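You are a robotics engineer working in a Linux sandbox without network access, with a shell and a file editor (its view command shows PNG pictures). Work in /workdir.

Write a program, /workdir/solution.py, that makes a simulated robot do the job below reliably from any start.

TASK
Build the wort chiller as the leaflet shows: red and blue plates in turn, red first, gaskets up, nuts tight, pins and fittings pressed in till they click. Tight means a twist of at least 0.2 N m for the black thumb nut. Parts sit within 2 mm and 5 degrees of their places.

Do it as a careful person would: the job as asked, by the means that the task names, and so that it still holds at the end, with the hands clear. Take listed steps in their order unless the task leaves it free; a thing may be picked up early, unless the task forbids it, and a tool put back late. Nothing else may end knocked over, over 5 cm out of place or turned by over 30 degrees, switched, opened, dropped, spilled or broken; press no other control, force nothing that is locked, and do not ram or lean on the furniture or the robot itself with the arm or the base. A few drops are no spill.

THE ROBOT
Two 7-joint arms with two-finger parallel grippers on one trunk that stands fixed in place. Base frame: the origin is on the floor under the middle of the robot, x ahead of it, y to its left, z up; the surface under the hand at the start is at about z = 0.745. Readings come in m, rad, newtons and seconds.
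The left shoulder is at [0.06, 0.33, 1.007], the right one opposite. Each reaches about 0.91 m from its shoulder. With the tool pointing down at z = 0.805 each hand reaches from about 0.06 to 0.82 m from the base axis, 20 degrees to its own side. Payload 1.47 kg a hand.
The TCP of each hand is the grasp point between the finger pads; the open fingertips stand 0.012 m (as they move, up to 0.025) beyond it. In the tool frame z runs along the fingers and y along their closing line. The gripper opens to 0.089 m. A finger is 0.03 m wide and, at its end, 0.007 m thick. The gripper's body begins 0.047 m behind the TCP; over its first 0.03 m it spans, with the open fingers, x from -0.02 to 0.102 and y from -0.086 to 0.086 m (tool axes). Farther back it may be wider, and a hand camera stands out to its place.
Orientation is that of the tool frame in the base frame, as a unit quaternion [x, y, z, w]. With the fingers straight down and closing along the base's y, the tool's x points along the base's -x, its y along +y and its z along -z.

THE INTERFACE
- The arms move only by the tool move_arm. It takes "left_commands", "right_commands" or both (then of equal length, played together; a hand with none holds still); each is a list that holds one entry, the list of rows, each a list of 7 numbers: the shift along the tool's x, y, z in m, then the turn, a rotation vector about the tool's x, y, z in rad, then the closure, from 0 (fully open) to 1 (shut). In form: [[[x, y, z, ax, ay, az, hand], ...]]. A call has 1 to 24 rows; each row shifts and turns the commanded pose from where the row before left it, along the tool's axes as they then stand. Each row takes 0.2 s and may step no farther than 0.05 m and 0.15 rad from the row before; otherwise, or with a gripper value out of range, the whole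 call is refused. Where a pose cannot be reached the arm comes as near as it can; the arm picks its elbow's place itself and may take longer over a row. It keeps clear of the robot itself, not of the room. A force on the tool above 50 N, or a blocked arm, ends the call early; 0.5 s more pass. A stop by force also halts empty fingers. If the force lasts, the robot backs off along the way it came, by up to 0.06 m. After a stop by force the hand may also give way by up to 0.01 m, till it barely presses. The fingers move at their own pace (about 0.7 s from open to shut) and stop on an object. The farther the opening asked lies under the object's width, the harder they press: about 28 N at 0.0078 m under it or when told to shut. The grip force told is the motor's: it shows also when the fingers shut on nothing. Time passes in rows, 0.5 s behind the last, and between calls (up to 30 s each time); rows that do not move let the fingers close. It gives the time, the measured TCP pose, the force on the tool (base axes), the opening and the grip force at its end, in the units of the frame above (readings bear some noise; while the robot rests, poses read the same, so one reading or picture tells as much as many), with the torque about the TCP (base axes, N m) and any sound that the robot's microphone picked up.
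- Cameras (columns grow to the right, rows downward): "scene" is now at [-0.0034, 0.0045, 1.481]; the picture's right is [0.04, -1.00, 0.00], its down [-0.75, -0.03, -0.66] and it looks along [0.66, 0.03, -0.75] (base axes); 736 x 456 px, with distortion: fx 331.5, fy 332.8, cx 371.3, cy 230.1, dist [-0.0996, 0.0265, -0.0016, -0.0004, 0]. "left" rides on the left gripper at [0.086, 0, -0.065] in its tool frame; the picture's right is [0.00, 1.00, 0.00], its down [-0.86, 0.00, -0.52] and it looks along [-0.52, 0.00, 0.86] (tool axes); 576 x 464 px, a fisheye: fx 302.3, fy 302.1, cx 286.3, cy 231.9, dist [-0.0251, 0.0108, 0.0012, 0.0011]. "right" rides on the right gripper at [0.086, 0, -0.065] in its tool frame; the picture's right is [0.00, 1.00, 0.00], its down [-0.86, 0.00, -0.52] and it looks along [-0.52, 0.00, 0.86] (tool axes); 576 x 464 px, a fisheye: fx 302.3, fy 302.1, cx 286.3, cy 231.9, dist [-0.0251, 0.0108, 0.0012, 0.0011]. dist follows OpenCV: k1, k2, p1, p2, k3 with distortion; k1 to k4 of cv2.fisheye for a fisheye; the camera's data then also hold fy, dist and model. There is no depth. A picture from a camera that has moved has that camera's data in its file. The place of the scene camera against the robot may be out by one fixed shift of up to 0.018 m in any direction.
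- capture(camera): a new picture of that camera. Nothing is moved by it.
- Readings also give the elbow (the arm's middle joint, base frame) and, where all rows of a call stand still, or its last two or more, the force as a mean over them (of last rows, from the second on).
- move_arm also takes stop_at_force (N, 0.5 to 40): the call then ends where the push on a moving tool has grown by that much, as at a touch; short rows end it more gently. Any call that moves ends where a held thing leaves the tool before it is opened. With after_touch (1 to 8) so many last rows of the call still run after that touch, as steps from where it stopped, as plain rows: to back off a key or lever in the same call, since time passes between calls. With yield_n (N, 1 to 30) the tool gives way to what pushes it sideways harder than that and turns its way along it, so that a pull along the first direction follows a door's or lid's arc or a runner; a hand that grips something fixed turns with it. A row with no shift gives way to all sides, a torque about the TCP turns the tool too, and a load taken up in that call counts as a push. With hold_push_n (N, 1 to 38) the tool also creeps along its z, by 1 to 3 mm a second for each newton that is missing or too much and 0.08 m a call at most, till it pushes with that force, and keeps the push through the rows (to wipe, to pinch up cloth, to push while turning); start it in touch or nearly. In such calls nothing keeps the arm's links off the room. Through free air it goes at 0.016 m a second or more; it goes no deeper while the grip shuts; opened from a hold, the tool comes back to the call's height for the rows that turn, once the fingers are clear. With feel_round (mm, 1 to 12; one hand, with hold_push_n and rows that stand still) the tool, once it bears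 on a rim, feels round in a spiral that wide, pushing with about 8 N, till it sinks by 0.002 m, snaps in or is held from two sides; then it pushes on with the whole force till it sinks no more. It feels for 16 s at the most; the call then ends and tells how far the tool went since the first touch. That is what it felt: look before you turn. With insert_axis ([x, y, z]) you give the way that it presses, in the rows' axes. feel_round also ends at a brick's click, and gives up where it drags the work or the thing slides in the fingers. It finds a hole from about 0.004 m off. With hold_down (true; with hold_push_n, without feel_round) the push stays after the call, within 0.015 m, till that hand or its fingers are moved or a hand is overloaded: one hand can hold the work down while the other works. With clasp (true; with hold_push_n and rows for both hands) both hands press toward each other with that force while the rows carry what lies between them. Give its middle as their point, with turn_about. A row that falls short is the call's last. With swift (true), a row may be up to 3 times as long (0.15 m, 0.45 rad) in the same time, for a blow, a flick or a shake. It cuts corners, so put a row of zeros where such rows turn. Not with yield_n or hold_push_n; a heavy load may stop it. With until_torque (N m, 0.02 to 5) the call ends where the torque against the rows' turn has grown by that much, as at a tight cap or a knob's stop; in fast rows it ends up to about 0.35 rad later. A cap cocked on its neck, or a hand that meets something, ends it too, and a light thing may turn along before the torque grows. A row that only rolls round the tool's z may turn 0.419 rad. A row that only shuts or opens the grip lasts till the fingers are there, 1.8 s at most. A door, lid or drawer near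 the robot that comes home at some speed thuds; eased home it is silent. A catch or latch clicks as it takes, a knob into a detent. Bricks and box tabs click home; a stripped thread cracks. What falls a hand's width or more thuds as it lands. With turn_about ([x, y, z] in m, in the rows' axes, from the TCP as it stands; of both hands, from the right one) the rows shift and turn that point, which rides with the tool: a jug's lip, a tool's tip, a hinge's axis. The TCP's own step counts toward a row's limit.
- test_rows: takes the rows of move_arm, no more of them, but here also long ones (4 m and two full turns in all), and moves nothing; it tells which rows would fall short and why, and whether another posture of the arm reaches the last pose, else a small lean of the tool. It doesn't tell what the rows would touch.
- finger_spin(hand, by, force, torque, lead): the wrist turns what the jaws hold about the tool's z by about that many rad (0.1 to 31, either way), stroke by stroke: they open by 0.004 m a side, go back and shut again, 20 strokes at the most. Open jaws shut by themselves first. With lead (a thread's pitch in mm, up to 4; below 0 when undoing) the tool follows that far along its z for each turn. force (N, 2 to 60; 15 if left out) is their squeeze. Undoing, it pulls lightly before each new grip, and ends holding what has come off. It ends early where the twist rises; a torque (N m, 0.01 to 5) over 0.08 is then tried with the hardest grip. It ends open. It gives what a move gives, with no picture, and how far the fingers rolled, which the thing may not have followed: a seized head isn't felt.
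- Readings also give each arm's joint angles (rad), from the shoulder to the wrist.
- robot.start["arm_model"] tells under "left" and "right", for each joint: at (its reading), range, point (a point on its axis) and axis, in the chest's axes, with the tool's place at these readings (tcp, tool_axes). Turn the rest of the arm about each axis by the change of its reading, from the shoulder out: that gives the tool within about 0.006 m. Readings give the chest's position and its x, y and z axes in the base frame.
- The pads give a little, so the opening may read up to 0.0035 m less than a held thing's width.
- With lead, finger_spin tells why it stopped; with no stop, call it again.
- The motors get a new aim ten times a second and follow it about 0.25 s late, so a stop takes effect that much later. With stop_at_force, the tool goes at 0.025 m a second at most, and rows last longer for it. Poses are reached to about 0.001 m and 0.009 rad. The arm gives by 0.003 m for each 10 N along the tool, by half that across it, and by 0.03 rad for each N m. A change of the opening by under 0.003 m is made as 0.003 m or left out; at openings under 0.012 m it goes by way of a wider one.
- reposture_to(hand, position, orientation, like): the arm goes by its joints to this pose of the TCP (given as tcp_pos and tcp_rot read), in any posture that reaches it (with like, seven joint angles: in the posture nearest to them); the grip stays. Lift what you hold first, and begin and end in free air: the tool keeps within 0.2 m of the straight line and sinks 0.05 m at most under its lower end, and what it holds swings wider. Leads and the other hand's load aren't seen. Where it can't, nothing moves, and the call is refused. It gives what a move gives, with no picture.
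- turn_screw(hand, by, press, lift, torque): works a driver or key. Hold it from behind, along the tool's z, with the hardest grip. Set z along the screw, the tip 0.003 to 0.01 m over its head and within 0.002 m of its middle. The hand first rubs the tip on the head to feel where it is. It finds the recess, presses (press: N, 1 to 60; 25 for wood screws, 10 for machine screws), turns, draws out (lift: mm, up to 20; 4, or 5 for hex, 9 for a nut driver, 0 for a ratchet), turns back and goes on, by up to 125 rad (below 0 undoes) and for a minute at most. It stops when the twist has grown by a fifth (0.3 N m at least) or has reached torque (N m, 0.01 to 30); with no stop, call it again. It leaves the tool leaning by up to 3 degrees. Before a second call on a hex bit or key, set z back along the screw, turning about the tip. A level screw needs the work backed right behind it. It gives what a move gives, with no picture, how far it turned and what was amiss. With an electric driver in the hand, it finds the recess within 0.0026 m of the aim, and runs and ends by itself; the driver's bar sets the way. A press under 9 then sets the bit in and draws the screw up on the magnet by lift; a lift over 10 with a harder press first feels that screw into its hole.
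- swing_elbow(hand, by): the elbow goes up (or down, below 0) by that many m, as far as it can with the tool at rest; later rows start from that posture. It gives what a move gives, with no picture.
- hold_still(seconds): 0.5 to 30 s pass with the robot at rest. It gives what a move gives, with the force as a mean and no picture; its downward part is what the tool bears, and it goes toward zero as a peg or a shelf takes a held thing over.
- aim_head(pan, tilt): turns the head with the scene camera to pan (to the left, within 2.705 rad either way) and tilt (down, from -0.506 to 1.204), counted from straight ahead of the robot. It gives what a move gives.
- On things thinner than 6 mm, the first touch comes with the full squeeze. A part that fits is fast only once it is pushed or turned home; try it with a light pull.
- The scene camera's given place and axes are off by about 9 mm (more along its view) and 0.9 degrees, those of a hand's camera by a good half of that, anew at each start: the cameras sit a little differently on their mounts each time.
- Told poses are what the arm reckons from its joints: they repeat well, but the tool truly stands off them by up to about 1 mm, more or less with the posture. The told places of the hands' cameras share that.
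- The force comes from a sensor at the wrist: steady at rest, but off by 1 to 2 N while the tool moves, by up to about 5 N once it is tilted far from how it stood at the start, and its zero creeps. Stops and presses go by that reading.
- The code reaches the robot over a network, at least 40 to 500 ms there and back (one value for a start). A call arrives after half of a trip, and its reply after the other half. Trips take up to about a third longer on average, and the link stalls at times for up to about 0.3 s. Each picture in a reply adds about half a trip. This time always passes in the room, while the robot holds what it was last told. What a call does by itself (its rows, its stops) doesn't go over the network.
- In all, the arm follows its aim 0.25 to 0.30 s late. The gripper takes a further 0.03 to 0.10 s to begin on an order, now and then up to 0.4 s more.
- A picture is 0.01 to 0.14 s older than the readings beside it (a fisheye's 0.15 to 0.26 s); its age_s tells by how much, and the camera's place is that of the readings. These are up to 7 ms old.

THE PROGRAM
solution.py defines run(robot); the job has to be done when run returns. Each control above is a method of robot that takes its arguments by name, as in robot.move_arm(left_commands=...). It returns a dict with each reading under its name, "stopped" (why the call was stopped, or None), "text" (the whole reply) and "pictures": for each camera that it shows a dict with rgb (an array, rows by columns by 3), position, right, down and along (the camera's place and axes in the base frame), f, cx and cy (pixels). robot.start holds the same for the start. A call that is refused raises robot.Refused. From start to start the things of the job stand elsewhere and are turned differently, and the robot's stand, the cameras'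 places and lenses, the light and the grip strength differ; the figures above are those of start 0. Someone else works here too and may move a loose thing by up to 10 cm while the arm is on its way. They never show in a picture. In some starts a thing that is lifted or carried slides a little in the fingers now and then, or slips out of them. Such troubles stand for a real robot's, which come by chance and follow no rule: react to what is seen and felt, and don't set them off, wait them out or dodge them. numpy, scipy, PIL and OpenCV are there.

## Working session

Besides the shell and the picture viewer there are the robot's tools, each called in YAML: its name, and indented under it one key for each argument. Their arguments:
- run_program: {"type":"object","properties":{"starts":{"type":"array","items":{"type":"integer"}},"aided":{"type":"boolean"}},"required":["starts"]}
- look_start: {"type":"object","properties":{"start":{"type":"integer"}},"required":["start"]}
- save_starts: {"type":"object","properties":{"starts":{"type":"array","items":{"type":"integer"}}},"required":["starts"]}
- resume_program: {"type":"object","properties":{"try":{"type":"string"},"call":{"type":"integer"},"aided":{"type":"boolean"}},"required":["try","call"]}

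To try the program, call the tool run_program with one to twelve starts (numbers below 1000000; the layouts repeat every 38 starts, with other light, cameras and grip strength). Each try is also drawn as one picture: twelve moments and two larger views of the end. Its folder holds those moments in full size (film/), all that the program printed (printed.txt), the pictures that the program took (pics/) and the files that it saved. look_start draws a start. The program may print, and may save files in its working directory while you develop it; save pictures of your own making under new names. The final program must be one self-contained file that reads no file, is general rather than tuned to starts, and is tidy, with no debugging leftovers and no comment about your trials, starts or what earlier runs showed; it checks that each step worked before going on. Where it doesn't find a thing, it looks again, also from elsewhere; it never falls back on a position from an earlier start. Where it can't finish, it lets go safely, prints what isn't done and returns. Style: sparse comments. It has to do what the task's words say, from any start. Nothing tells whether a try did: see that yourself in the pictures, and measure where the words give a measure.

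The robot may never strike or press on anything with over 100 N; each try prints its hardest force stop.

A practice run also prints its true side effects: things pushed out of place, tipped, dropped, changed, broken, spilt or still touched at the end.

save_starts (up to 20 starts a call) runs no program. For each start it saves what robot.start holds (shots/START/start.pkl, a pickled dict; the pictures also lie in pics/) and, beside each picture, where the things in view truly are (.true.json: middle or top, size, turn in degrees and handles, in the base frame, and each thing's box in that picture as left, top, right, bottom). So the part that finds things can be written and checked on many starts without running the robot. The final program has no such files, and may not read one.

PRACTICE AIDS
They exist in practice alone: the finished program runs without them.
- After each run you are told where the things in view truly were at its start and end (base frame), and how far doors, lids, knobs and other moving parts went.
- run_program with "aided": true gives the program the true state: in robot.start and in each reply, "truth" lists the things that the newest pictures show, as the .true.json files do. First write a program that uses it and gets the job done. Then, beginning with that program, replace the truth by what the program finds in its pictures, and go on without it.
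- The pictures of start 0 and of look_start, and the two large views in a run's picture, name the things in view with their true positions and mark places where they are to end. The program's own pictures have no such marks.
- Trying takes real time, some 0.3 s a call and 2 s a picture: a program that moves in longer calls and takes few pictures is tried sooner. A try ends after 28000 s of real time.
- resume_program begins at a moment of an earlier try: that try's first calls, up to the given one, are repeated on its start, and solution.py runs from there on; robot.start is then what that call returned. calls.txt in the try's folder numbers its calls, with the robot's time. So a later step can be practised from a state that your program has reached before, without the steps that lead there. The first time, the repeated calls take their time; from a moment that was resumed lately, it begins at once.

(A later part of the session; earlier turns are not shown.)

```bash
cd /workdir/dev; cat p1_geom.py p2_model.py p3_vision.py
```

```text
"""Builds the wort chiller: guide pins, eight plates, cover, four nuts, four fittings, thermometer."""
from contextlib import suppress
from copy import copy
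from functools import cache, partial
from itertools import product

import cv2
import numpy as np
from scipy.ndimage import gaussian_filter, map_coordinates
from scipy.spatial.transform import Rotation

MM = 0.001
PI = np.pi
UP = np.array([0., 0., 1.])


def wrap(a, period=2 * PI):
    return (a + period / 2) % period - period / 2


def norm(v):
    return np.linalg.norm(v, axis=-1)


def unit(v):
    return v / (norm(v)[..., None] + 1e-12)


def exp_rot(v):
    return cv2.Rodrigues(np.asarray(v, float))[0]


def log_rot(R):
    return Rotation.from_matrix(R).as_rotvec()


class Pose:
    def __init__(self, p=(0, 0, 0), R=None):
        self.p = np.array(p, float)
        self.R = np.eye(3) if R is None else np.array(R, float)

    def __matmul__(self, other):
        R = self.R @ other.R
        return Pose(self(other.p), 1.5 * R - 0.5 * R @ R.T @ R)  # keeps the axes square

    def __call__(self, points):
        return np.asarray(points, float) @ self.R.T + self.p

    def inv(self):
        return Pose(-self.R.T @ self.p, self.R.T)

    def shifted(self, d):
        return Pose(self.p + d, self.R)

    def raised(self, dz):
        return self.shifted(UP * dz)

    @property
    def yaw(self):
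        return np.arctan2(self.R[1, 0] - self.R[0, 1], self.R[0, 0] + self.R[1, 1])

    @property
    def tilt(self):
        return np.arccos(np.clip(self.R[2, 2], -1, 1))


def flat(x, y, z, yaw=0.):
    return Pose((x, y, z), exp_rot(UP * yaw))


def upright(pose):
    return flat(*pose.p, pose.yaw)


def heading(tool):
    return np.arctan2(tool.R[0, 1], -tool.R[1, 1])


def pointing(azimuth, lean=0.):
    """Tool axes: fingers down, the camera toward azimuth, the fingertips leaning the same way."""
    return exp_rot(UP * azimuth) @ exp_rot([0, -lean, 0]) @ np.diag([1., -1., -1.])


# ---------------------------------------------------------------- the parts, as boxes and cylinders

NONE, STEEL, CHROME, HOLE, WOOD, WHITE, BLACK, BRASS, RED, BLUE, HAND = range(11)

PIN_X, STUD_X, STUD_Y, PORT_X, PORT_Y = 65 * MM, 83 * MM, 34 * MM, 42 * MM, 13.5 * MM
BASE_H, STUD_TOP, PLATE_H, RACK_H, COVER_H, BOSS_TOP = 24 * MM, 89 * MM, 4.5 * MM, 15 * MM, 8 * MM, 34 * MM
PIN_L, NUT_H, FITTING_H, HOLDER_H, HOLDER_PITCH = 56 * MM, 16 * MM, 21 * MM, 24 * MM, 55 * MM
FULL_GAP, TABLE_Z = 0.0889, 0.745
CORNERS = [(1, 1), (-1, -1), (1, -1), (-1, 1)]
ROUND = ('pin', 'nut', 'red fitting', 'blue fitting', 'thermometer')


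class Solid:
    """An upright box or cylinder, given in mm; traced solids lend their edges to the fits."""

    def __init__(self, material, x, y, z0, z1, half_x, half_y=None, traced=True):
        self.material, self.traced, self.round = material, traced, half_y is None
        self.centre = np.array([x, y, (z0 + z1) / 2]) * MM
        self.half = np.array([half_x, half_x if self.round else half_y, (z1 - z0) / 2]) * MM

    def hit(self, origin, rays):
        o = origin - self.centre
        rays = np.where(np.abs(rays) < 1e-9, 1e-9, rays)
        a, b = (-self.half - o) / rays, (self.half - o) / rays
        near, far = np.minimum(a, b).max(1), np.maximum(a, b).min(1)
        if self.round:
            aa, bb = (rays[:, :2] ** 2).sum(1), rays[:, :2] @ o[:2]
            disc = bb ** 2 - aa * (o[:2] @ o[:2] - self.half[0] ** 2)
            root = np.sqrt(np.maximum(disc, 0))
            near = np.where(disc > 0, np.maximum(near, (-bb - root) / aa), np.inf)
            far = np.minimum(far, (-bb + root) / aa)
        return np.where((near < far) & (near > 0), near, np.inf)

    def edges(self, eye, step):
        points, tangents = [], []

        def line(middle, axis):
            n = int(2 * self.half[axis] / step)
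            s = (np.arange(n) - (n - 1) / 2) * step
            points.append(middle + np.outer(s, np.eye(3)[axis]))
            tangents.append(np.tile(np.eye(3)[axis], (n, 1)))

        r, h = self.half[0], self.half[2]
        if self.round:
            a = np.linspace(0, 2 * PI, 4 * max(6, int(PI * r / step / 2)), endpoint=False)
            for z in (h, -h) if h > 0.3 * MM else (h,):
                points.append(np.c_[r * np.cos(a), r * np.sin(a), np.full(len(a), z)])
                tangents.append(np.c_[-np.sin(a), np.cos(a), 0 * a])
            e = eye - self.centre
            if norm(e[:2]) > r:
                for a in np.arctan2(e[1], e[0]) + np.arccos(r / norm(e[:2])) * np.array([1, -1]):
                    line(r * np.array([np.cos(a), np.sin(a), 0]), 2)
        else:
            for axis in range(3):
                for signs in CORNERS:
                    line(self.half * np.insert(signs, axis, 0), axis)
        return np.vstack(points) + self.centre, np.vstack(tangents)

    def distance(self, points):
        d = np.abs(points - self.centre) - self.half
        if self.round:
            d = np.c_[norm((points - self.centre)[:, :2]) - self.half[0], d[:, 2]]
        return norm(np.maximum(d, 0)) + np.minimum(d.max(1), 0)


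def hole(x, y, z, radius, traced=True):
    return Solid(HOLE, x, y, z - 0.05, z + 0.05, radius, traced=traced)


def plate_shape(colour):
    s = 1 if colour == BLUE else -1
    shape = [Solid(STEEL, 0, 0, 0, 3.4, 75, 26, traced=False)]
    for k in (1, -1):
        shape += [Solid(colour, 0, 23.85 * k, 3.4, 4, 74.7, 1.95), Solid(colour, 73.3 * k, 0, 3.4, 4, 1.5, 22.5),
                  Solid(colour, 54.8 * k, 0, 3.4, 4, 1.9, 22.5), Solid(colour, 42 * k, 13.5 * k * s, 3.4, 4, 7.4),
                  hole(42 * k, 13.5 * k * s, 4, 5.5, traced=False)]
    return shape


def base_shape():
    return ([Solid(STEEL, 0, 0, 0, 24, 100, 50), hole(65, 0, 24, 4.25), hole(-65, 0, 24, 4.25)]
            + [Solid(WHITE, 83 * i, 34 * j, 24, 88, 3) for i, j in CORNERS])


def cover_shape():
    shape = [Solid(STEEL, 0, 0, 0, 8, 100, 50), Solid(STEEL, 0, 0, 8, 34, 11), hole(0, 0, 34, 4),
             hole(65, 0, 8, 5.1), hole(-65, 0, 8, 5.1)]
    for i, j in CORNERS:
        shape += [hole(83 * i, 34 * j, 8, 4.2), Solid(RED if i == j else BLUE, 42 * i, 13.5 * j, 8, 8.3, 11.2),
                  Solid(HAND, 42 * i, 13.5 * j, 8, 20, 5.6, traced=False)]
    return shape


def fitting_shape(colour):
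    return [Solid(colour, 0, 0, 0, 20, 8.7), Solid(CHROME, 0, 0, 20, 34.5, 3.9), hole(0, 0, 34.5, 2), hole(0, 0, 0, 5.2)]


SHAPES = {
    'red plate': plate_shape(RED), 'blue plate': plate_shape(BLUE), 'base': base_shape(), 'cover': cover_shape(),
    'red fitting': fitting_shape(RED), 'blue fitting': fitting_shape(BLUE),
    'pin': [Solid(BRASS, 0, 0, 1.3, 54.7, 3.65), Solid(BRASS, 0, 0, 0.2, 55.8, 2.9)],
    'nut': [Solid(BLACK, 0, 0, 5, 16, 11.8), Solid(BLACK, 0, 0, 0, 5, 8), hole(0, 0, 16, 3.1), hole(0, 0, 0, 3.1)],
    'thermometer': [Solid(STEEL, 0, 0, 0, 10.2, 15.5), Solid(WHITE, 0, 0, 10.2, 10.4, 15), Solid(STEEL, 0, 0, -22, 0, 2)],
    'holder': [Solid(WOOD, 0, 0, 0, 24.3, 74.5, 21.7)],
    'rest': [Solid(WOOD, 0, 0, -15, -11, 55, 43)] + [Solid(WOOD, 30 * k, 0, -15, 0, 3.7, 43) for k in (1, -1)],
    'table': [Solid(WHITE, 0, 0, -25, 0, 300, 520)],
}


def fingertip(gap):
    """How far the fingertips stand beyond the TCP at this opening."""
    return np.sqrt(0.055 ** 2 - (gap / 2 - 0.009) ** 2) - 0.030


def hand_shape(gap):
    y, z = gap / 2 / MM, fingertip(gap) / MM
    shape = [Solid(HAND, 0, 0, -90, -46, 25, 90, traced=False)]
    for k in (1, -1):
        shape += [Solid(HAND, 0, k * (y + 4), z - 45, z + 1, 16.5, 5, traced=False),
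                  Solid(HAND, 0, k * (y + 20), z - 70, z - 30, 20, 20, traced=False)]
    return shape


def finger_shape(gap):
    y, z = gap / 2 / MM, fingertip(gap) / MM
    shape = []
    for k in (1, -1):
        shape += [Solid(BLACK, 0, k * (y + 4.45), z - 36, z - 3, 16, 2.45),
                  Solid(BLACK, 0, k * (y + 4.45), z - 36, z - 1.7, 15, 2.45),
                  Solid(BLACK, 0, k * (y + 0.65), z - 36, z - 2.2, 13.6, 1),
                  Solid(HAND, 0, k * (y + 20), z - 70, z - 30, 22, 21, traced=False),
                  Solid(HAND, 0, k * (y + 10), z - 40, z - 9, 9, 3, traced=False)]
    return shape


def hand_envelope(gap):
    y, z = gap / 2 / MM, fingertip(gap) / MM
    shape = [Solid(HAND, 83, 0, -110, -47, 19, 19), Solid(HAND, 0, 0, -130, -75, 40, 55)]
    for k in (1, -1):
        shape += [Solid(HAND, 0, k * (y + 3.5), z - 36, z, 16, 3.5), Solid(HAND, 0, k * (y + 10), z - 40, z - 9, 8, 3),
                  Solid(HAND, 0, k * (y + 16), z - 46, z - 32, 18, 10), Solid(HAND, 0, k * (y + 17), z - 58, z - 46, 20, 17),
                  Solid(HAND, 0, k * (y + 21), z - 90, z - 58, 20, 21)]
    return shape


def skin(shape, step):
    """Points on the faces of the solids' boxes."""
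    points = []
    for solid in shape:
        g = np.stack(np.meshgrid(*(np.linspace(-1, 1, int(2 * h / step) + 2) for h in solid.half)), -1).reshape(-1, 3)
        points.append(g[np.abs(g).max(1) == 1] * solid.half + solid.centre)
    return np.vstack(points)


@cache
def hand_points(millimetres, step=6 * MM):
    return skin(hand_envelope(millimetres * MM), step)


class Part:
    def __init__(self, kind, pose, shape=None):
        self.kind, self.pose, self.shape = kind, pose, shape or SHAPES[kind]
        self.radius = max(norm(np.abs(s.centre) + s.half) for s in self.shape)
        self.top = max(s.centre[2] + s.half[2] for s in self.shape)
        self.level, self.stray = pose.p[2], False

    @property
    def middle(self):
        return self.pose(self.shape[0].centre)

    @property
    def tilted(self):
        return bool(self.pose.tilt > 0.05)

    def outline(self):
        return self.pose(np.vstack([s.edges(UP, 3 * MM)[0] for s in self.shape]))

    def distance(self, points):
        local = self.pose.inv()(points)
        return np.min([s.distance(local) for s in self.shape], axis=0)


def cast(eye, rays, parts):
    """Depth and material of what each ray meets first."""
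    depth, material = np.full(len(rays), np.inf), np.zeros(len(rays), int)
    for part in parts:
        origin, local = part.pose.inv()(eye), rays @ part.pose.R
        close = np.flatnonzero(origin @ origin - (local @ origin) ** 2 < part.radius ** 2)
        for solid in part.shape if len(close) else ():
            t = solid.hit(origin, local[close])
            first = t < depth[close]
            depth[close[first]], material[close[first]] = t[first], solid.material
    return depth, material


# ---------------------------------------------------------------- pictures and edge fits

TINTS = {RED: (0.8, -1.4, 0.6), BLUE: (-0.9, 0., 0.9), BRASS: (0.25, 0.65, -1.3), WOOD: (0.9, 0., -0.9),
         BLACK: (-0.33, -0.34, -0.33)}
NOMINAL_MOUNT = Pose((0.0863, 0, -0.0648), exp_rot([0, -0.5439, 0]) @ exp_rot(UP * PI / 2))


def sample(image, uv):
    flat_uv = uv.reshape(-1, 2).astype(np.float32)
    grid = np.pad(flat_uv, ((0, 512 - len(flat_uv) % 512), (0, 0))).reshape(-1, 512, 2)
    values = cv2.remap(image, grid, None, cv2.INTER_LINEAR, borderMode=cv2.BORDER_REPLICATE)
    return values.reshape(-1, *image.shape[2:])[:len(flat_uv)].reshape(*uv.shape[:-1], *image.shape[2:])


def told_pose(data):
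    u, _, vt = np.linalg.svd(np.array([data['right'], data['down'], data['along']]).T)
    return Pose(data['position'], u @ vt)


class View:
    """A picture with its camera, which sits at mount on tool (the scene camera: on the base frame)."""

    def __init__(self, data, tool=None, mount=None, gap=None):
        self.data, self.tool, self.mount, self.gap = data, tool or Pose(), mount or told_pose(data), gap
        self.focal = np.array([data['f'], data.get('fy', data['f'])])
        self.middle = np.array([data['cx'], data['cy']])
        self.dist, self.fisheye = np.array(data['dist'], float), data['model'] == 'fisheye'
        rgb = np.asarray(data['rgb'], np.float32)
        self.size = np.array(rgb.shape[1::-1])
        pixels = rgb[::4, ::4].reshape(-1, 3)
        top, low = pixels.max(1), pixels.min(1)
        pale = pixels[(low > 0.6 * top) & (top < 250) & (top >= min(np.percentile(top, 55), 150))]
        white = np.median(pale, axis=0) if len(pale) > 50 else np.ones(3)
        self.rgb = cv2.GaussianBlur(rgb * (white.mean() / white).astype(np.float32), (0, 0), 0.6)
        self.bright = np.percentile(pixels.mean(1), 85)

    @property
    def pose(self):
        return self.tool @ self.mount

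    def pixels(self, q):
        """Pixels of points given in the camera's frame."""
        d = self.dist
        if self.fisheye:
            r = norm(q[..., :2]) + 1e-12
            t = np.arctan2(r, q[..., 2])
            t2 = t * t
            xy = q[..., :2] * (t * (1 + t2 * (d[0] + t2 * (d[1] + t2 * (d[2] + t2 * d[3])))) / r)[..., None]
        else:
            z = np.maximum(q[..., 2], 1e-3)
            a, b = q[..., 0] / z, q[..., 1] / z
            r2 = np.minimum(a * a + b * b, 3)
            k = 1 + r2 * (d[0] + r2 * (d[1] + r2 * d[4]))
            xy = np.stack([a * k + 2 * d[2] * a * b + d[3] * (r2 + 2 * a * a),
                           b * k + d[2] * (r2 + 2 * b * b) + 2 * d[3] * a * b], -1)
        return xy * self.focal + self.middle

    def project(self, points):
        return self.pixels(self.pose.inv()(points))

    def inside(self, uv, border=6):
        ok = ((uv > border) & (uv < self.size - 1 - border)).all(-1)
        return ok & (norm(uv - self.middle) < 1.03 * self.focal[0] - border) if self.fisheye else ok

    def shows(self, points, others=(), border=15):
        """Which of the points are in the picture and not hidden."""
        rays = np.atleast_2d(points) - self.pose.p
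        depth = cast(self.pose.p, unit(rays), self.hand() + list(others))[0]
        return self.inside(self.project(np.atleast_2d(points)), border) & (depth > norm(rays))

    def hand(self):
        return [Part('hand', self.tool, hand_shape(self.gap))] if self.gap is not None else []

    def overhead(self, points, masked=()):
        """Colours at a grid of points, and which of them the picture shows past the hand and the masked parts."""
        free = np.ones(self.rgb.shape[:2], np.float32)
        for part in self.hand() + list(masked):
            for solid in part.shape:
                outline = self.project(part.pose(solid.edges(part.pose.inv()(self.pose.p), 8 * MM)[0]))
                cv2.fillConvexPoly(free, cv2.convexHull(outline.astype(np.int32)), 0)
        uv = self.project(points)
        shown = self.inside(uv) * sample(cv2.erode(free, np.ones((5, 5))), uv)
        return sample(self.rgb, uv), cv2.erode(shown, np.ones((3, 3)))


class Trace:
    """Points on a part's outline that a view should show, each with the contrast to expect."""

    def __init__(self, view, part, others, spacing=3.5):
        self.view, self.part = view, part
        eye = view.pose.p
        step = max(spacing * norm(part.pose.p - eye) / view.focal[0], 0.8 * MM)
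        pieces = [s.edges(part.pose.inv()(eye), step) for s in part.shape if s.traced]
        local, tangent = (np.vstack(x) for x in zip(*pieces))
        own = np.concatenate([[s.material] * len(x[0]) for s, x in zip([s for s in part.shape if s.traced], pieces)])
        points, tangent = part.pose(local), tangent @ part.pose.R.T
        across = np.cross(tangent, unit(points - eye))
        keep = view.inside(view.project(points)) & (norm(across) > 0.25)
        local, own, points, tangent, across = local[keep], own[keep], points[keep], tangent[keep], unit(across[keep])
        scene = [part] + [o for o in others if o is not part] + (view.hand() if part.kind != 'fingers' else [])
        (da, ma), (db, mb) = (cast(eye, unit(points + s * across - eye), scene) for s in (0.1 * MM, -0.1 * MM))
        reach = norm(points - eye)
        keep = (np.minimum(da, db) > reach - 4 * MM) & (ma != HAND) & (mb != HAND) & ((ma == own) | (mb == own))
        with np.errstate(invalid='ignore'):
            keep &= (ma != mb) | ((own == STEEL) & (np.abs(da - db) > 4 * MM))
        self.local, points, own, ma, mb = local[keep], points[keep], own[keep], ma[keep], mb[keep]
        uv = view.project(points)
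        along = unit(view.project(points + 1e-4 * tangent[keep]) - uv)
        self.normal = along[:, ::-1] * [1, -1]
        self.normal *= np.sign(((view.project(points + 1e-4 * across[keep]) - uv) * self.normal).sum(1))[:, None]
        self.normal *= np.where(ma == own, 1, -1)[:, None]
        self.tint = np.array([TINTS.get(m, (0, 0, 0)) for m in own], float).reshape(-1, 3)
        other = np.where(ma == own, mb, ma)
        self.tint[(own == HOLE) & (other == BLACK)] = TINTS[BLACK]
        for colour in (RED, BLUE):
            self.tint[np.isin(own, (STEEL, CHROME)) & (other == colour)] = -np.array(TINTS[colour])
        self.material = own

    def __len__(self):
        return len(self.local)

    def contrast(self, inner, outer):
        """How well colours on the two sides of the points agree with the edge expected there."""
        d = inner - outer
        tinted = (d * self.tint).sum(-1)
        return np.where(self.tint.any(1), tinted, 0.58 * norm(d)) / (0.5 * (inner + outer).mean(-1) + 20)

    def measure(self, reach):
        """Finds the edge within reach (px) of each point; gives its pixel and a weight."""
        uv = self.view.project(self.part.pose(self.local))
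        s = np.arange(-reach - 1.5, reach + 1.6, 0.5)
        grid = uv + s[:, None, None] * self.normal
        along = self.normal[:, ::-1] * [1, -1]
        colour = sum(sample(self.view.rgb, grid + k * along) for k in (-1, 0, 1)) / 3
        score = self.contrast(colour[4:], colour[:-4])
        slope = score * (0.5 * (colour[4:] + colour[:-4]).mean(-1) + 20)
        s = s[2:-2]
        peak = (slope[1:-1] >= slope[2:]) & (slope[1:-1] > slope[:-2])
        rank = np.where(peak, np.sqrt(np.maximum(score[1:-1], 0)), 0) * np.exp(-(s[1:-1, None] / reach) ** 2)
        i, n = rank.argmax(0) + 1, np.arange(len(self))
        a, b, c = slope[i - 1, n], slope[i, n], slope[i + 1, n]
        offset = s[i] + 0.25 * np.clip((a - c) / np.minimum(a - 2 * b + c, -1e-6), -1, 1)
        self.found = uv + offset[:, None] * self.normal
        self.weight = np.where(rank.max(0) > 0, np.clip((score[i, n] - 0.025) / 0.1, 0, 1), 0)

    def residual(self):
        """Distances to the found edges (px), and how they change as the points move in the base frame."""
        camera = self.view.pose
        q = camera.inv()(self.part.pose(self.local))
        r = ((self.view.pixels(q + 1e-6 * np.eye(4, 3, -1)[:, None]) - self.found) * self.normal).sum(-1)
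        return r[0], (r[1:] - r[0]).T / 1e-6 @ camera.R.T

    def agreement(self):
        self.measure(2.5)
        return (self.weight > 0.25) & (np.abs(self.residual()[0]) < 1.2)


class Freedom:
    """Six unknowns with a prior (mm, degrees) that move the named poses about a frame."""

    def __init__(self, frame, sigma, targets):
        self.frame, self.x = frame, np.zeros(6)
        self.sigma = np.maximum(np.r_[np.array(sigma[:3]) * MM, np.radians(sigma[3:])], 1e-7)
        self.targets = [(thing, name, getattr(thing, name)) for thing, name in targets]

    def apply(self):
        change = self.frame @ Pose(self.x[:3], exp_rot(self.x[3:])) @ self.frame.inv()
        for thing, name, first in self.targets:
            setattr(thing, name, change @ first)

    def jacobian(self, trace, gradient):
        for thing, name, _ in self.targets:
            if thing is trace.part or thing is trace.view and (name == 'mount' or trace.part.kind != 'fingers'):
                frame = trace.view.tool @ self.frame if name == 'mount' else self.frame
                g = gradient @ frame.R * (1 if name == 'pose' else -1)
                return np.c_[g, np.cross(frame.inv()(trace.part.pose(trace.local)) - self.x[:3], g)]
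        return None


def refine(pairs, others, freedoms, reaches=(4, 2.5, 2.5)):
    """Moves the freedoms till the outlines of the (view, part) pairs lie on the pictures' edges."""
    sigma = np.concatenate([f.sigma for f in freedoms])
    traces = []
    for reach in reaches:
        traces = [t for t in (Trace(view, part, others) for view, part in pairs) if len(t) > 5]
        for t in traces:
            t.measure(reach)
        for _ in range(3):
            x = np.concatenate([f.x for f in freedoms])
            H, g = np.diag(sigma ** -2), x / sigma ** 2
            for t in traces:
                r, gradient = t.residual()
                blocks = [(k, f.jacobian(t, gradient)) for k, f in enumerate(freedoms)]
                index = np.concatenate([6 * k + np.arange(6) for k, J in blocks if J is not None])
                J = np.hstack([J for _, J in blocks if J is not None])
                w = 0.5 * t.weight / (1 + (r / (0.25 * reach)) ** 2)
                H[np.ix_(index, index)] += J.T @ (J * w[:, None])
                g[index] += J.T @ (w * r)
            for f, d in zip(freedoms, np.linalg.solve(H, g).reshape(-1, 6)):
                f.x = f.x - d
                f.apply()
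    return traces


def quality(traces):
    """The share of outline points that lie on an edge."""
    good = np.concatenate([t.agreement() for t in traces] + [[]])
    return good.mean() if len(good) > 12 else 0.


def fit(views, parts, others, sigma, reaches=(7, 4, 2.5), frame=None):
    """Moves the parts as one body onto the pictures; gives the share of their outline that agrees."""
    freedom = Freedom(frame or parts[0].pose, sigma, [(p, 'pose') for p in parts])
    return quality(refine([(v, p) for v in views for p in parts], others, [freedom], reaches))


def mount_by_fingers(views):
    """A first guess of where a hand camera sits on its tool."""
    fingers = [(v, Part('fingers', v.tool, finger_shape(v.gap))) for v in views]
    best = (-1, NOMINAL_MOUNT)
    for shift in sorted(product((0, 7, -7), repeat=3), key=np.linalg.norm):
        first = NOMINAL_MOUNT.shifted(np.array(shift) * MM)
        for view in views:
            view.mount = first
        freedom = Freedom(first, [5, 5, 5, .2, .2, .2], [(v, 'mount') for v in views])
        best = max(best, (quality(refine(fingers, [], [freedom], (20, 10, 5, 3))), views[0].mount), key=lambda b: b[0])
        if best[0] > 0.7:
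            break
    for view in views:
        view.mount = best[1]


def mount_by_plates(views, plates):
    """Where the camera sits, from the fingers and from plates seen from several sides."""
    fingers = [(v, Part('fingers', v.tool, finger_shape(v.gap))) for v in views]
    freedoms = [Freedom(views[0].mount, [5, 5, 5, .5, .5, .5], [(v, 'mount') for v in views])]
    freedoms += [Freedom(p.pose, [15, 15, 1, .1, .1, 5], [(p, 'pose')]) for p in plates]
    freedoms += [Freedom(v.tool, [.3, .3, .3, .08, .08, .08], [(v, 'tool')]) for v in views]
    for reach in (8, 5, 3, 2.5):
        for view, part in fingers:
            part.pose = view.tool
        traces = refine(fingers + list(product(views, plates)), plates, freedoms, [reach])
    return quality([t for t in traces if t.part in plates])
```

```bash
cd /workdir/dev; cat p3b_search.py p3c_hunt.py p4_motion.py
```

```text
# ---------------------------------------------------------------- searching for things

OUTLINE = -1
# kind: height of its foot over the table, height of the face looked at (mm), turns to try (degrees), cues
LOOKS = {
    'table': (0, 0, np.arange(0, 180, 2.5), [OUTLINE, WHITE]),
    'base': (0, 24, range(0, 180, 4), [OUTLINE, HOLE]), 'cover': (0, 8, range(0, 180, 4), [OUTLINE, RED, BLUE]),
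    'red plate': (15, 4, range(0, 180, 4), [RED]), 'blue plate': (15, 4, range(0, 180, 4), [BLUE]),
    'holder': (0, 24, range(0, 180, 4), [WOOD]), 'nut': (0, 13, [0], [BLACK]),
    'red fitting': (0, 13, [0], [RED]), 'blue fitting': (0, 13, [0], [BLUE]),
}


def edge_field(image, scale):
    """Edge strength along the doubled angle of the gradient, so that light and dark sides count alike."""
    gx, gy = (cv2.Sobel(image, cv2.CV_32F, *d) / scale for d in ((1, 0), (0, 1)))
    size = np.hypot(gx, gy) + 1e-6
    return np.dstack([gx * gx - gy * gy, 2 * gx * gy]) * (np.minimum(size, 1) / size ** 2)[..., None]


def cue_map(colours, cue, bright):
    r, g, b = np.moveaxis(colours / (colours.mean(-1, keepdims=True) + 25), -1, 0)
    grey = colours.mean(-1)
    if cue == OUTLINE:
        return edge_field(grey, 0.8 * (cv2.blur(grey, (3, 3)) + 20))
    if cue == HOLE:
        value = (1 - grey / (cv2.blur(grey, (11, 11)) + 5) - 0.1) / 0.3
    elif cue == STEEL:
        value = (cv2.morphologyEx(grey, cv2.MORPH_GRADIENT, np.ones((3, 3))) / (grey + 20) - 0.1) / 0.15 - 4 * np.abs(r - b)
    elif cue == WHITE:
        value = (colours.max(-1) / bright - 0.55) / 0.3
    elif cue == BLACK:
        light = colours.max(-1)
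        value = (0.8 - light / (cv2.morphologyEx(light, cv2.MORPH_CLOSE, np.ones((19, 19))) + 1)) / 0.25 - 4 * np.abs(r - b)
    else:
        value = {RED: r - g - 1.3 * np.maximum(g - b, 0) - 0.06, BLUE: np.minimum(b - g, 0.6 * (b - r)) - 0.14,
                 WOOD: np.minimum(g - b, 2 * (g - b) - 0.7 * (r - g)) - 0.1, BRASS: g - b - np.abs(r - g) - 0.1}[cue] / 0.15
    return np.clip(value, 0, 1)[..., None]


def grid(half, cell):
    x, y = np.meshgrid(*(np.arange(-int(h / cell), int(h / cell) + 1) * cell for h in half))
    return np.stack([x, y, 0 * x], -1)


@cache
def templates(kind, cell):
    """What the cues of a thing look like from above, at each of its turns."""
    _, _, turns, cues = LOOKS[kind]
    part = Part(kind, Pose())
    points = grid([part.radius + 0.008 if len(turns) > 1 else 0.02] * 2, cell / 2)
    eye = UP * 100
    top = cast(eye, unit(points.reshape(-1, 3) - eye), [part])[1].reshape(points.shape[:2])
    middle, size = len(top) // 2, len(top) // 4
    result = []
    for yaw in np.radians(turns):
        c, s = 2 * np.cos(yaw), 2 * np.sin(yaw)
        turn = np.array([[c, s, middle - size * (c + s)], [-s, c, middle - size * (c - s)]])
        draw = lambda mask: cv2.warpAffine(cv2.GaussianBlur(mask.astype(np.float32), (0, 0), 1), turn,
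                                           (2 * size + 1,) * 2, flags=cv2.WARP_INVERSE_MAP | cv2.INTER_LINEAR)
        layers = []
        for cue in cues:
            if cue == OUTLINE:
                layer = edge_field(draw(top != NONE), 4)
                layers.append(layer / norm(layer).sum())
            else:
                own, near = draw(top == cue), draw(cv2.dilate(np.uint8(top == cue), np.ones((13, 13))))
                layers.append((own / own.sum() - (near - own) / (near - own).sum())[..., None])
        result.append((yaw, np.dstack(layers) / len(cues)))
    return result


def nearest(views, part, count=3):
    centre = part.pose((0, 0, 0.01))
    return sorted((v for v in views if v.shows(centre)[0]), key=lambda v: norm(v.pose.p - centre))[:count]


def candidates(views, kind, region, half, count, cell=2 * MM):
    """The best matches of a thing in a region of the table, each as (score, part)."""
    foot, face, _, cues = LOOKS[kind]
    level = TABLE_Z + foot * MM
    points = Pose((*region.p[:2], level + face * MM), region.R)(grid(half, cell))
    total, weight = 0, 1e-3
    for view in views:
        colours, shown = view.overhead(points)
        trust = (shown * np.minimum(0.3 / norm(points - view.pose.p), 2) ** 3)[..., None]
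        total = total + trust * np.dstack([cue_map(colours, cue, view.bright) for cue in cues])
        weight = weight + trust
    layers = np.float32(total / weight)
    options = templates(kind, cell)
    scores = np.array([sum(cv2.filter2D(layers[..., k], -1, t[..., k], borderType=cv2.BORDER_CONSTANT)
                           for k in range(t.shape[2])) for _, t in options])
    best, found = scores.max(0), []
    for _ in range(count):
        i = np.unravel_index(best.argmax(), best.shape)
        yaw = region.yaw + options[scores[:, i[0], i[1]].argmax()][0]
        found.append((best[i], Part(kind, flat(*points[i][:2], level, yaw))))
        best[norm(points - points[i]) < min(0.05, 1.2 * found[-1][1].radius)] = -1
    return found
# ---------------------------------------------------------------- searching for a part that may lie any way

# the tilts (degrees) at which the small parts come to rest
BODIES = {'nut': (0, 48, 90, 180), 'fitting': (0, 90), 'thermometer': (0, 30, 58, 90, 180)}
CELL = 2.5 * MM


def family(kind):
    return kind.split()[-1]


def telltales(kind):
    """The cues that give a part away, each with points of the part that bear it."""
    shape = SHAPES[kind]
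    if family(kind) in BODIES:
        return {shape[0].material: shape[0].centre[None]}
    marks = {}
    for solid in [s for s in shape if s.material in (RED, BLUE, BRASS)]:
        along = np.diag(solid.half)[solid.half.argmax()] * (0.6 if solid.round else 1)
        marks.setdefault(solid.material, []).extend(np.linspace(-along, along, int(norm(along) / 0.008) + 3) + solid.centre)
    return {cue: np.array(points) for cue, points in marks.items()}


def evidence(views, cue, points, known, bare):
    """How strongly the pictures show a cue at a block of points, where the known things don't account for it."""
    masked = [Part(p.kind, p.pose, shape) for p in known if (shape := [s for s in p.shape if cue in (s.material, STEEL)])]
    total, count, rows = 0, 0, points.reshape(-1, *points.shape[2:])
    for view in views:
        colours, shown = view.overhead(rows, masked)
        if cue == STEEL:  # steel only stands out against the bare table
            rays = rows.reshape(-1, 3) - view.pose.p
            shown *= bare(view.pose.p + rays * (TABLE_Z - view.pose.p[2]) / np.minimum(rays[:, 2:], -MM), -0.012).reshape(shown.shape)
        total, count = total + shown * cue_map(colours, cue, view.bright)[..., 0], count + shown
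    return (total / np.maximum(count, 2)).reshape(points.shape[:3])


def tilted(rng, count, spread):
    turns = Rotation.from_rotvec(rng.normal(size=(count, 3)) * np.reshape(spread, (-1, 1)) * [1, 1, 0])
    return (turns * Rotation.from_rotvec(np.outer(rng.uniform(-PI, PI, count), UP))).as_matrix()


def hunt(views, kind, around, known, bare, count=4):
    """The poses near a place that fit a part's cues best, by random climbing; each as (score, pose)."""
    marks, rng = telltales(kind), np.random.default_rng(0)
    half = min(0.11 + Part(kind, Pose()).radius, 0.19)
    points = grid((half, half), CELL) + [*around[:2], TABLE_Z] + np.arange(56)[:, None, None, None] * CELL * UP
    on_table = bare(points[0].reshape(-1, 3), 0.002 if kind in ROUND else 0.07).reshape(points.shape[1:3])
    sharp = {cue: evidence(views, cue, points, known, bare) * on_table for cue in marks}
    blur = 4 if kind == 'thermometer' else 2 if family(kind) in BODIES else 1.5
    soft = {cue: gaussian_filter(v, blur) for cue, v in sharp.items()}

    def score(p, R, volumes):
        values = []
        for cue, local in marks.items():
            index = (local @ R.swapaxes(-1, -2) + p[..., None, :] - points[0, 0, 0]) / CELL
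            values.append(map_coordinates(volumes[cue], np.moveaxis(index, -1, 0)[::-1], order=1).mean(-1))
        return np.mean(values, axis=0)

    cue, local = next(iter(marks.items()))
    odds, n = soft[cue].ravel().astype(float) ** 3 + 1e-12, 40000
    R = tilted(rng, n, rng.choice([0, 1, 2] if kind == 'pin' else [0, 0.15, 0.4], n))
    p = points.reshape(-1, 3)[rng.choice(len(odds), n, p=odds / odds.sum())] - (R @ rng.choice(local, n)[..., None])[..., 0]
    best = np.argsort(-score(p, R, soft))[:400 if len(local) > 1 else n // 2:1 if len(local) > 1 else 50]
    p, R = p[best], R[best]
    for step in range(12):
        size = 0.8 ** step * np.linspace(0, 1, 16)[:, None, None]
        ps = p + 6 * MM * size * rng.normal(size=(16, len(p), 3))
        Rs = Rotation.from_rotvec((0.15 * size * rng.normal(size=ps.shape)).reshape(-1, 3)).as_matrix().reshape(16, -1, 3, 3) @ R
        scores = score(ps, Rs, soft if step < 6 or len(local) == 1 else sharp)
        best = scores.argmax(0), np.arange(len(p))
        p, R, scores = ps[best], Rs[best], scores[best]
    middles, found = p + R @ local.mean(0), []
    for _ in range(count):
        k = scores.argmax()
        if scores[k] > 0.12:
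            found.append((scores[k], Pose(p[k], R[k])))
        scores[norm(middles - middles[k]) < 0.015] = 0
    return found


def rested(part, known, limit=1.):
    """The part, moved up or down till it stands on what is beneath it."""
    eye = part.middle + 8 * MM * UP
    drop = part.outline()[:, 2].min() - max(eye[2] - cast(eye, -UP[None], known)[0][0], TABLE_Z)
    part.pose = part.pose.raised(-drop * (abs(drop) < limit))
    return part


def lies(kind, pose, known):
    """The ways in which a part may lie about the rough pose that was found for it."""
    centre = SHAPES[kind][0].centre
    about = lambda R: Part(kind, Pose(pose(centre) - R @ centre, R))
    if kind == 'pin':
        yaw = np.arctan2(pose.R[1, 2], pose.R[0, 2]) + PI * (pose.R[2, 2] < 0)
        turns = [(yaw, tilt) for tilt in (0, PI / 2, min(pose.tilt, PI - pose.tilt))]
    elif family(kind) in BODIES:
        turns = [(yaw, tilt) for tilt in np.radians(BODIES[family(kind)])
                 for yaw in np.arange(0, 2 * PI, PI / 6 if np.sin(tilt) > 0.1 else 7)]
    else:
        return [about(pose.R @ exp_rot(turn)) for turn in np.vstack([0 * UP, 0.1 * np.eye(3), -0.1 * np.eye(3)])]
    return [rested(about(exp_rot(UP * yaw) @ exp_rot([0, tilt, 0])), known) for yaw, tilt in turns]


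def pin_down(views, starts, known):
    """The fit of a part, from several starts, that most of the pictures' edges speak for; as (support, quality, part)."""
    def weigh(part, lift, turn, reaches):
        on_end = part.kind in ROUND and abs(part.pose.R[2, 2]) > 0.999
        sigma = (4, 4, lift) + ((0, 0, 0) if on_end else (turn, turn, 8))
        good = fit(views, [part], known, sigma, reaches, flat(*part.middle))
        return (good - 0.4) * sum(len(Trace(view, part, known)) for view in views) * (1 if part.tilted else 1.1), good, part

    first, last = ((0.5, 1, (8, 4)), (0.5, 1.5)) if starts[0].kind in ROUND else ((4, 5, (12, 8, 4)), (1, 4))
    fits = sorted((weigh(part, *first) for part in starts), key=lambda f: -f[0])
    support, good, part = max((weigh(part, *last, (4, 2.5)) for _, _, part in fits[:4]), key=lambda f: f[0])
    if not part.tilted:
        part.pose = upright(part.pose)
        part.level = rested(part, known, 2 * MM).pose.p[2]
    part.stray = True
    return support, good, part
# ---------------------------------------------------------------- the arms

STRETCH = 0.644  # shoulder to wrist, with the elbow still a little bent


class Trouble(Exception):
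    """A step did not work out."""


class Hopeless(Trouble):
    """Trying again would not help."""


class Lost(Trouble):
    """A part has left the hand, or isn't where it was put."""

    def __init__(self, message, place):
        super().__init__(message)
        self.place = place


def between(a, b, t):
    return Pose(a.p + t * (b.p - a.p), a.R @ exp_rot(t * log_rot(a.R.T @ b.R)))


class Kinematics:
    def __init__(self, model, chest):
        self.at, self.range = np.array(model['at']), np.array(model['range'])
        self.points, self.axes = np.array(model['point']) + chest, unit(np.array(model['axis']))
        u, _, vt = np.linalg.svd(np.array(model['tool_axes']).T)
        self.tool = Pose(np.array(model['tcp']) + chest, u @ vt)

    def forward(self, q):
        """The tool's pose, and a point and the direction of each joint's axis."""
        R, t, points, axes = np.eye(3), np.zeros(3), np.zeros((7, 3)), np.zeros((7, 3))
        for i in range(7):
            points[i], axes[i] = R @ self.points[i] + t, R @ self.axes[i]
            R = R @ exp_rot(self.axes[i] * (q[i] - self.at[i]))
            t = points[i] - R @ self.points[i]
        return Pose(R @ self.tool.p + t, R @ self.tool.R), points, axes

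    def solve(self, goal, q, swing=0.):
        q = np.array(q, float)
        for _ in range(40):
            tool, points, axes = self.forward(q)
            error = np.r_[goal.p - tool.p, 0.3 * log_rot(goal.R @ tool.R.T), 0.1 * (swing - q[2])]
            J = np.vstack([np.cross(axes, tool.p - points).T, 0.3 * axes.T, 0.1 * np.eye(7)[2]])
            step = np.linalg.solve(J.T @ J + 1e-4 * np.eye(7), J.T @ error)
            q += step * min(1, 0.4 / np.abs(step).max())
            if np.abs(step).max() < 1e-3:
                break
        q[6] = wrap(q[6])
        inside = (q > self.range[:, 0] + 0.08).all() and (q < self.range[:, 1] - 0.08).all()
        return q if inside and norm(error[:6]) < 2e-3 and norm(points[5] - points[0]) < STRETCH else None

    def links(self, q):
        """The tool's pose, and points along the arm's middle line and in the bulge of its wrist."""
        tool, points, axes = self.forward(q)
        chain = np.vstack([points[[3, 5, 6]], tool((0, 0, -0.15))])
        bulge = points[5] + np.outer([0.04, -0.04], axes[5])
        return tool, np.vstack([np.linspace(a, b, 4) for a, b in zip(chain, chain[1:])] + [bulge])


class Arm:
    def __init__(self, robot, side):
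        self.robot, self.side, self.sign = robot, side, 1 if side == 'left' else -1
        self.kin = Kinematics(robot.start['arm_model'][side], np.array(robot.start['chest position']))
        self.shoulder = self.kin.points[0]
        self.closure, self.mount, self.clicked = 0., NOMINAL_MOUNT, False
        self.load, self.hold, self.first_hold, self.origin, self.seat = None, None, None, None, None
        self.width, self.last_view, self.mishaps = 0, None, []
        self.read(robot.start)

    def read(self, reply, aim=None):
        get = lambda name: np.array(reply[f'{self.side}_{name}'], float)
        self.pose = Pose(get('tcp_pos'), Rotation.from_quat(get('tcp_rot')).as_matrix())
        self.q, self.force, self.gap = get('joint angles'), get('contact_force'), float(get('finger_gap'))
        text, self.stopped = reply['text'], reply['stopped']
        self.clicked |= 'heard' in text and ('snap' in text or 'click' in text)
        self.aim = self.pose if aim is None or self.stopped or 'short' in text else aim
        if self.load:
            self.load.pose = self.pose @ self.hold
            if self.closure == 1 and (self.gap < self.width - 3 * MM or 'left the tool' in text):
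                lost, self.load = self.load, None
                raise Lost(f'the {lost.kind} slipped out of the hand', lost.middle)

    @property
    def inward(self):
        return unit((self.shoulder - self.pose.p) * [1, 1, 0])

    def bearing(self, point):
        return np.arctan2(*(point - self.shoulder)[1::-1])

    def posture(self, goal):
        if norm(goal((0, 0, -0.247)) - self.shoulder) > STRETCH + 0.08:
            return None
        bearing = self.bearing(goal.p)
        return self.kin.solve(goal, [self.sign * -bearing, 0.4, 0, 1.6, 0, 1.0, self.sign * wrap(heading(goal) - bearing)])

    def send(self, rows, **options):
        rows = [[float(v) for v in row] for row in rows]
        return self.robot.move_arm(**{f'{self.side}_commands': [rows]}, **options)

    def move(self, *goals, gap=None, step=0.04, **options):
        """Goes through the poses on straight lines; the fingers go to the gap on the way."""
        if gap is not None:
            self.closure = 1 - gap / FULL_GAP
        path = [self.aim]
        for goal in goals:
            last = path[-1]
            n = int(max(norm(goal.p - last.p) / step, norm(log_rot(last.R.T @ goal.R)) / 0.13)) + 1
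            path += [between(last, goal, (i + 1) / n) for i in range(n)]
        for i in range(0, len(path) - 1, 24):
            piece = path[i:i + 25]
            steps = [a.inv() @ b for a, b in zip(piece, piece[1:])]
            self.read(self.send([[*s.p, *log_rot(s.R), self.closure] for s in steps], **options), piece[-1])
            if self.stopped:
                break
        return not self.stopped

    def grip(self, gap):
        self.closure = 1 - gap / FULL_GAP
        self.read(self.send([[0, 0, 0, 0, 0, 0, self.closure]]), self.aim)

    def roll(self, by, gap, rise=0., **options):
        """Sets the fingers, then turns the tool about its own axis."""
        self.closure = 1 - gap / FULL_GAP
        n = int(abs(by) / 0.415) + 1
        rows = [[0] * 6] + [[*(rise * self.pose.R[2]), 0, 0, 0]] * bool(rise) + [[0, 0, 0, 0, 0, by / n]] * n + [[0] * 6]
        self.read(self.send([row + [self.closure] for row in rows], **options))

    def lower(self, depth, force, **options):
        return self.move(self.aim.raised(-depth), stop_at_force=force, **options)

    def press(self, limit, depth):
        """Pushes down step by step till it has clicked and bears; the steps lean against the arm's sideways give."""
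        floor = self.pose.p[2] - depth
        self.rest()
        zero = self.force * [1, 1, 0]
        for _ in range(14):
            if self.stopped or self.force[2] > (14 if self.clicked else limit) or self.pose.p[2] < floor:
                break
            sideways = np.clip(0.2 * (self.force * [1, 1, 0] - zero), -1, 1) + self.inward * (self.force[2] > 2)
            goal = self.aim.shifted((sideways - 3.5 * UP) * MM)
            self.move(goal, goal, goal)
        force = self.force[2]
        self.move(between(self.aim, self.pose, 0.9))
        return force

    def settle(self, goal):
        """Goes to the goal, and once more if the tool has come to rest beside it."""
        self.move(goal)
        self.rest()
        error = (goal.p - self.pose.p) * [1, 1, 0]
        if norm(error) > 0.9 * MM:
            self.move(self.aim.shifted(0.6 * error))

    def jump(self, goal, q):
        self.read(self.robot.reposture_to(hand=self.side, position=goal.p.tolist(), like=q.tolist(),
                                          orientation=Rotation.from_matrix(goal.R).as_quat().tolist()), goal)

    def rest(self, seconds=0.5):
        self.read(self.robot.hold_still(seconds=seconds), self.aim)

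    def look(self):
        self.rest()
        self.last_view = self.view(self.robot.capture(camera=self.side))
        return self.last_view

    def preview(self, tool):
        view = copy(self.last_view)
        view.tool, view.mount, view.gap = tool, self.mount, self.gap
        return view

    def view(self, reply):
        data = reply['pictures'][self.side]
        return View(data, Pose(self.pose.p, told_pose(data).R @ NOMINAL_MOUNT.R.T), self.mount, self.gap)
```

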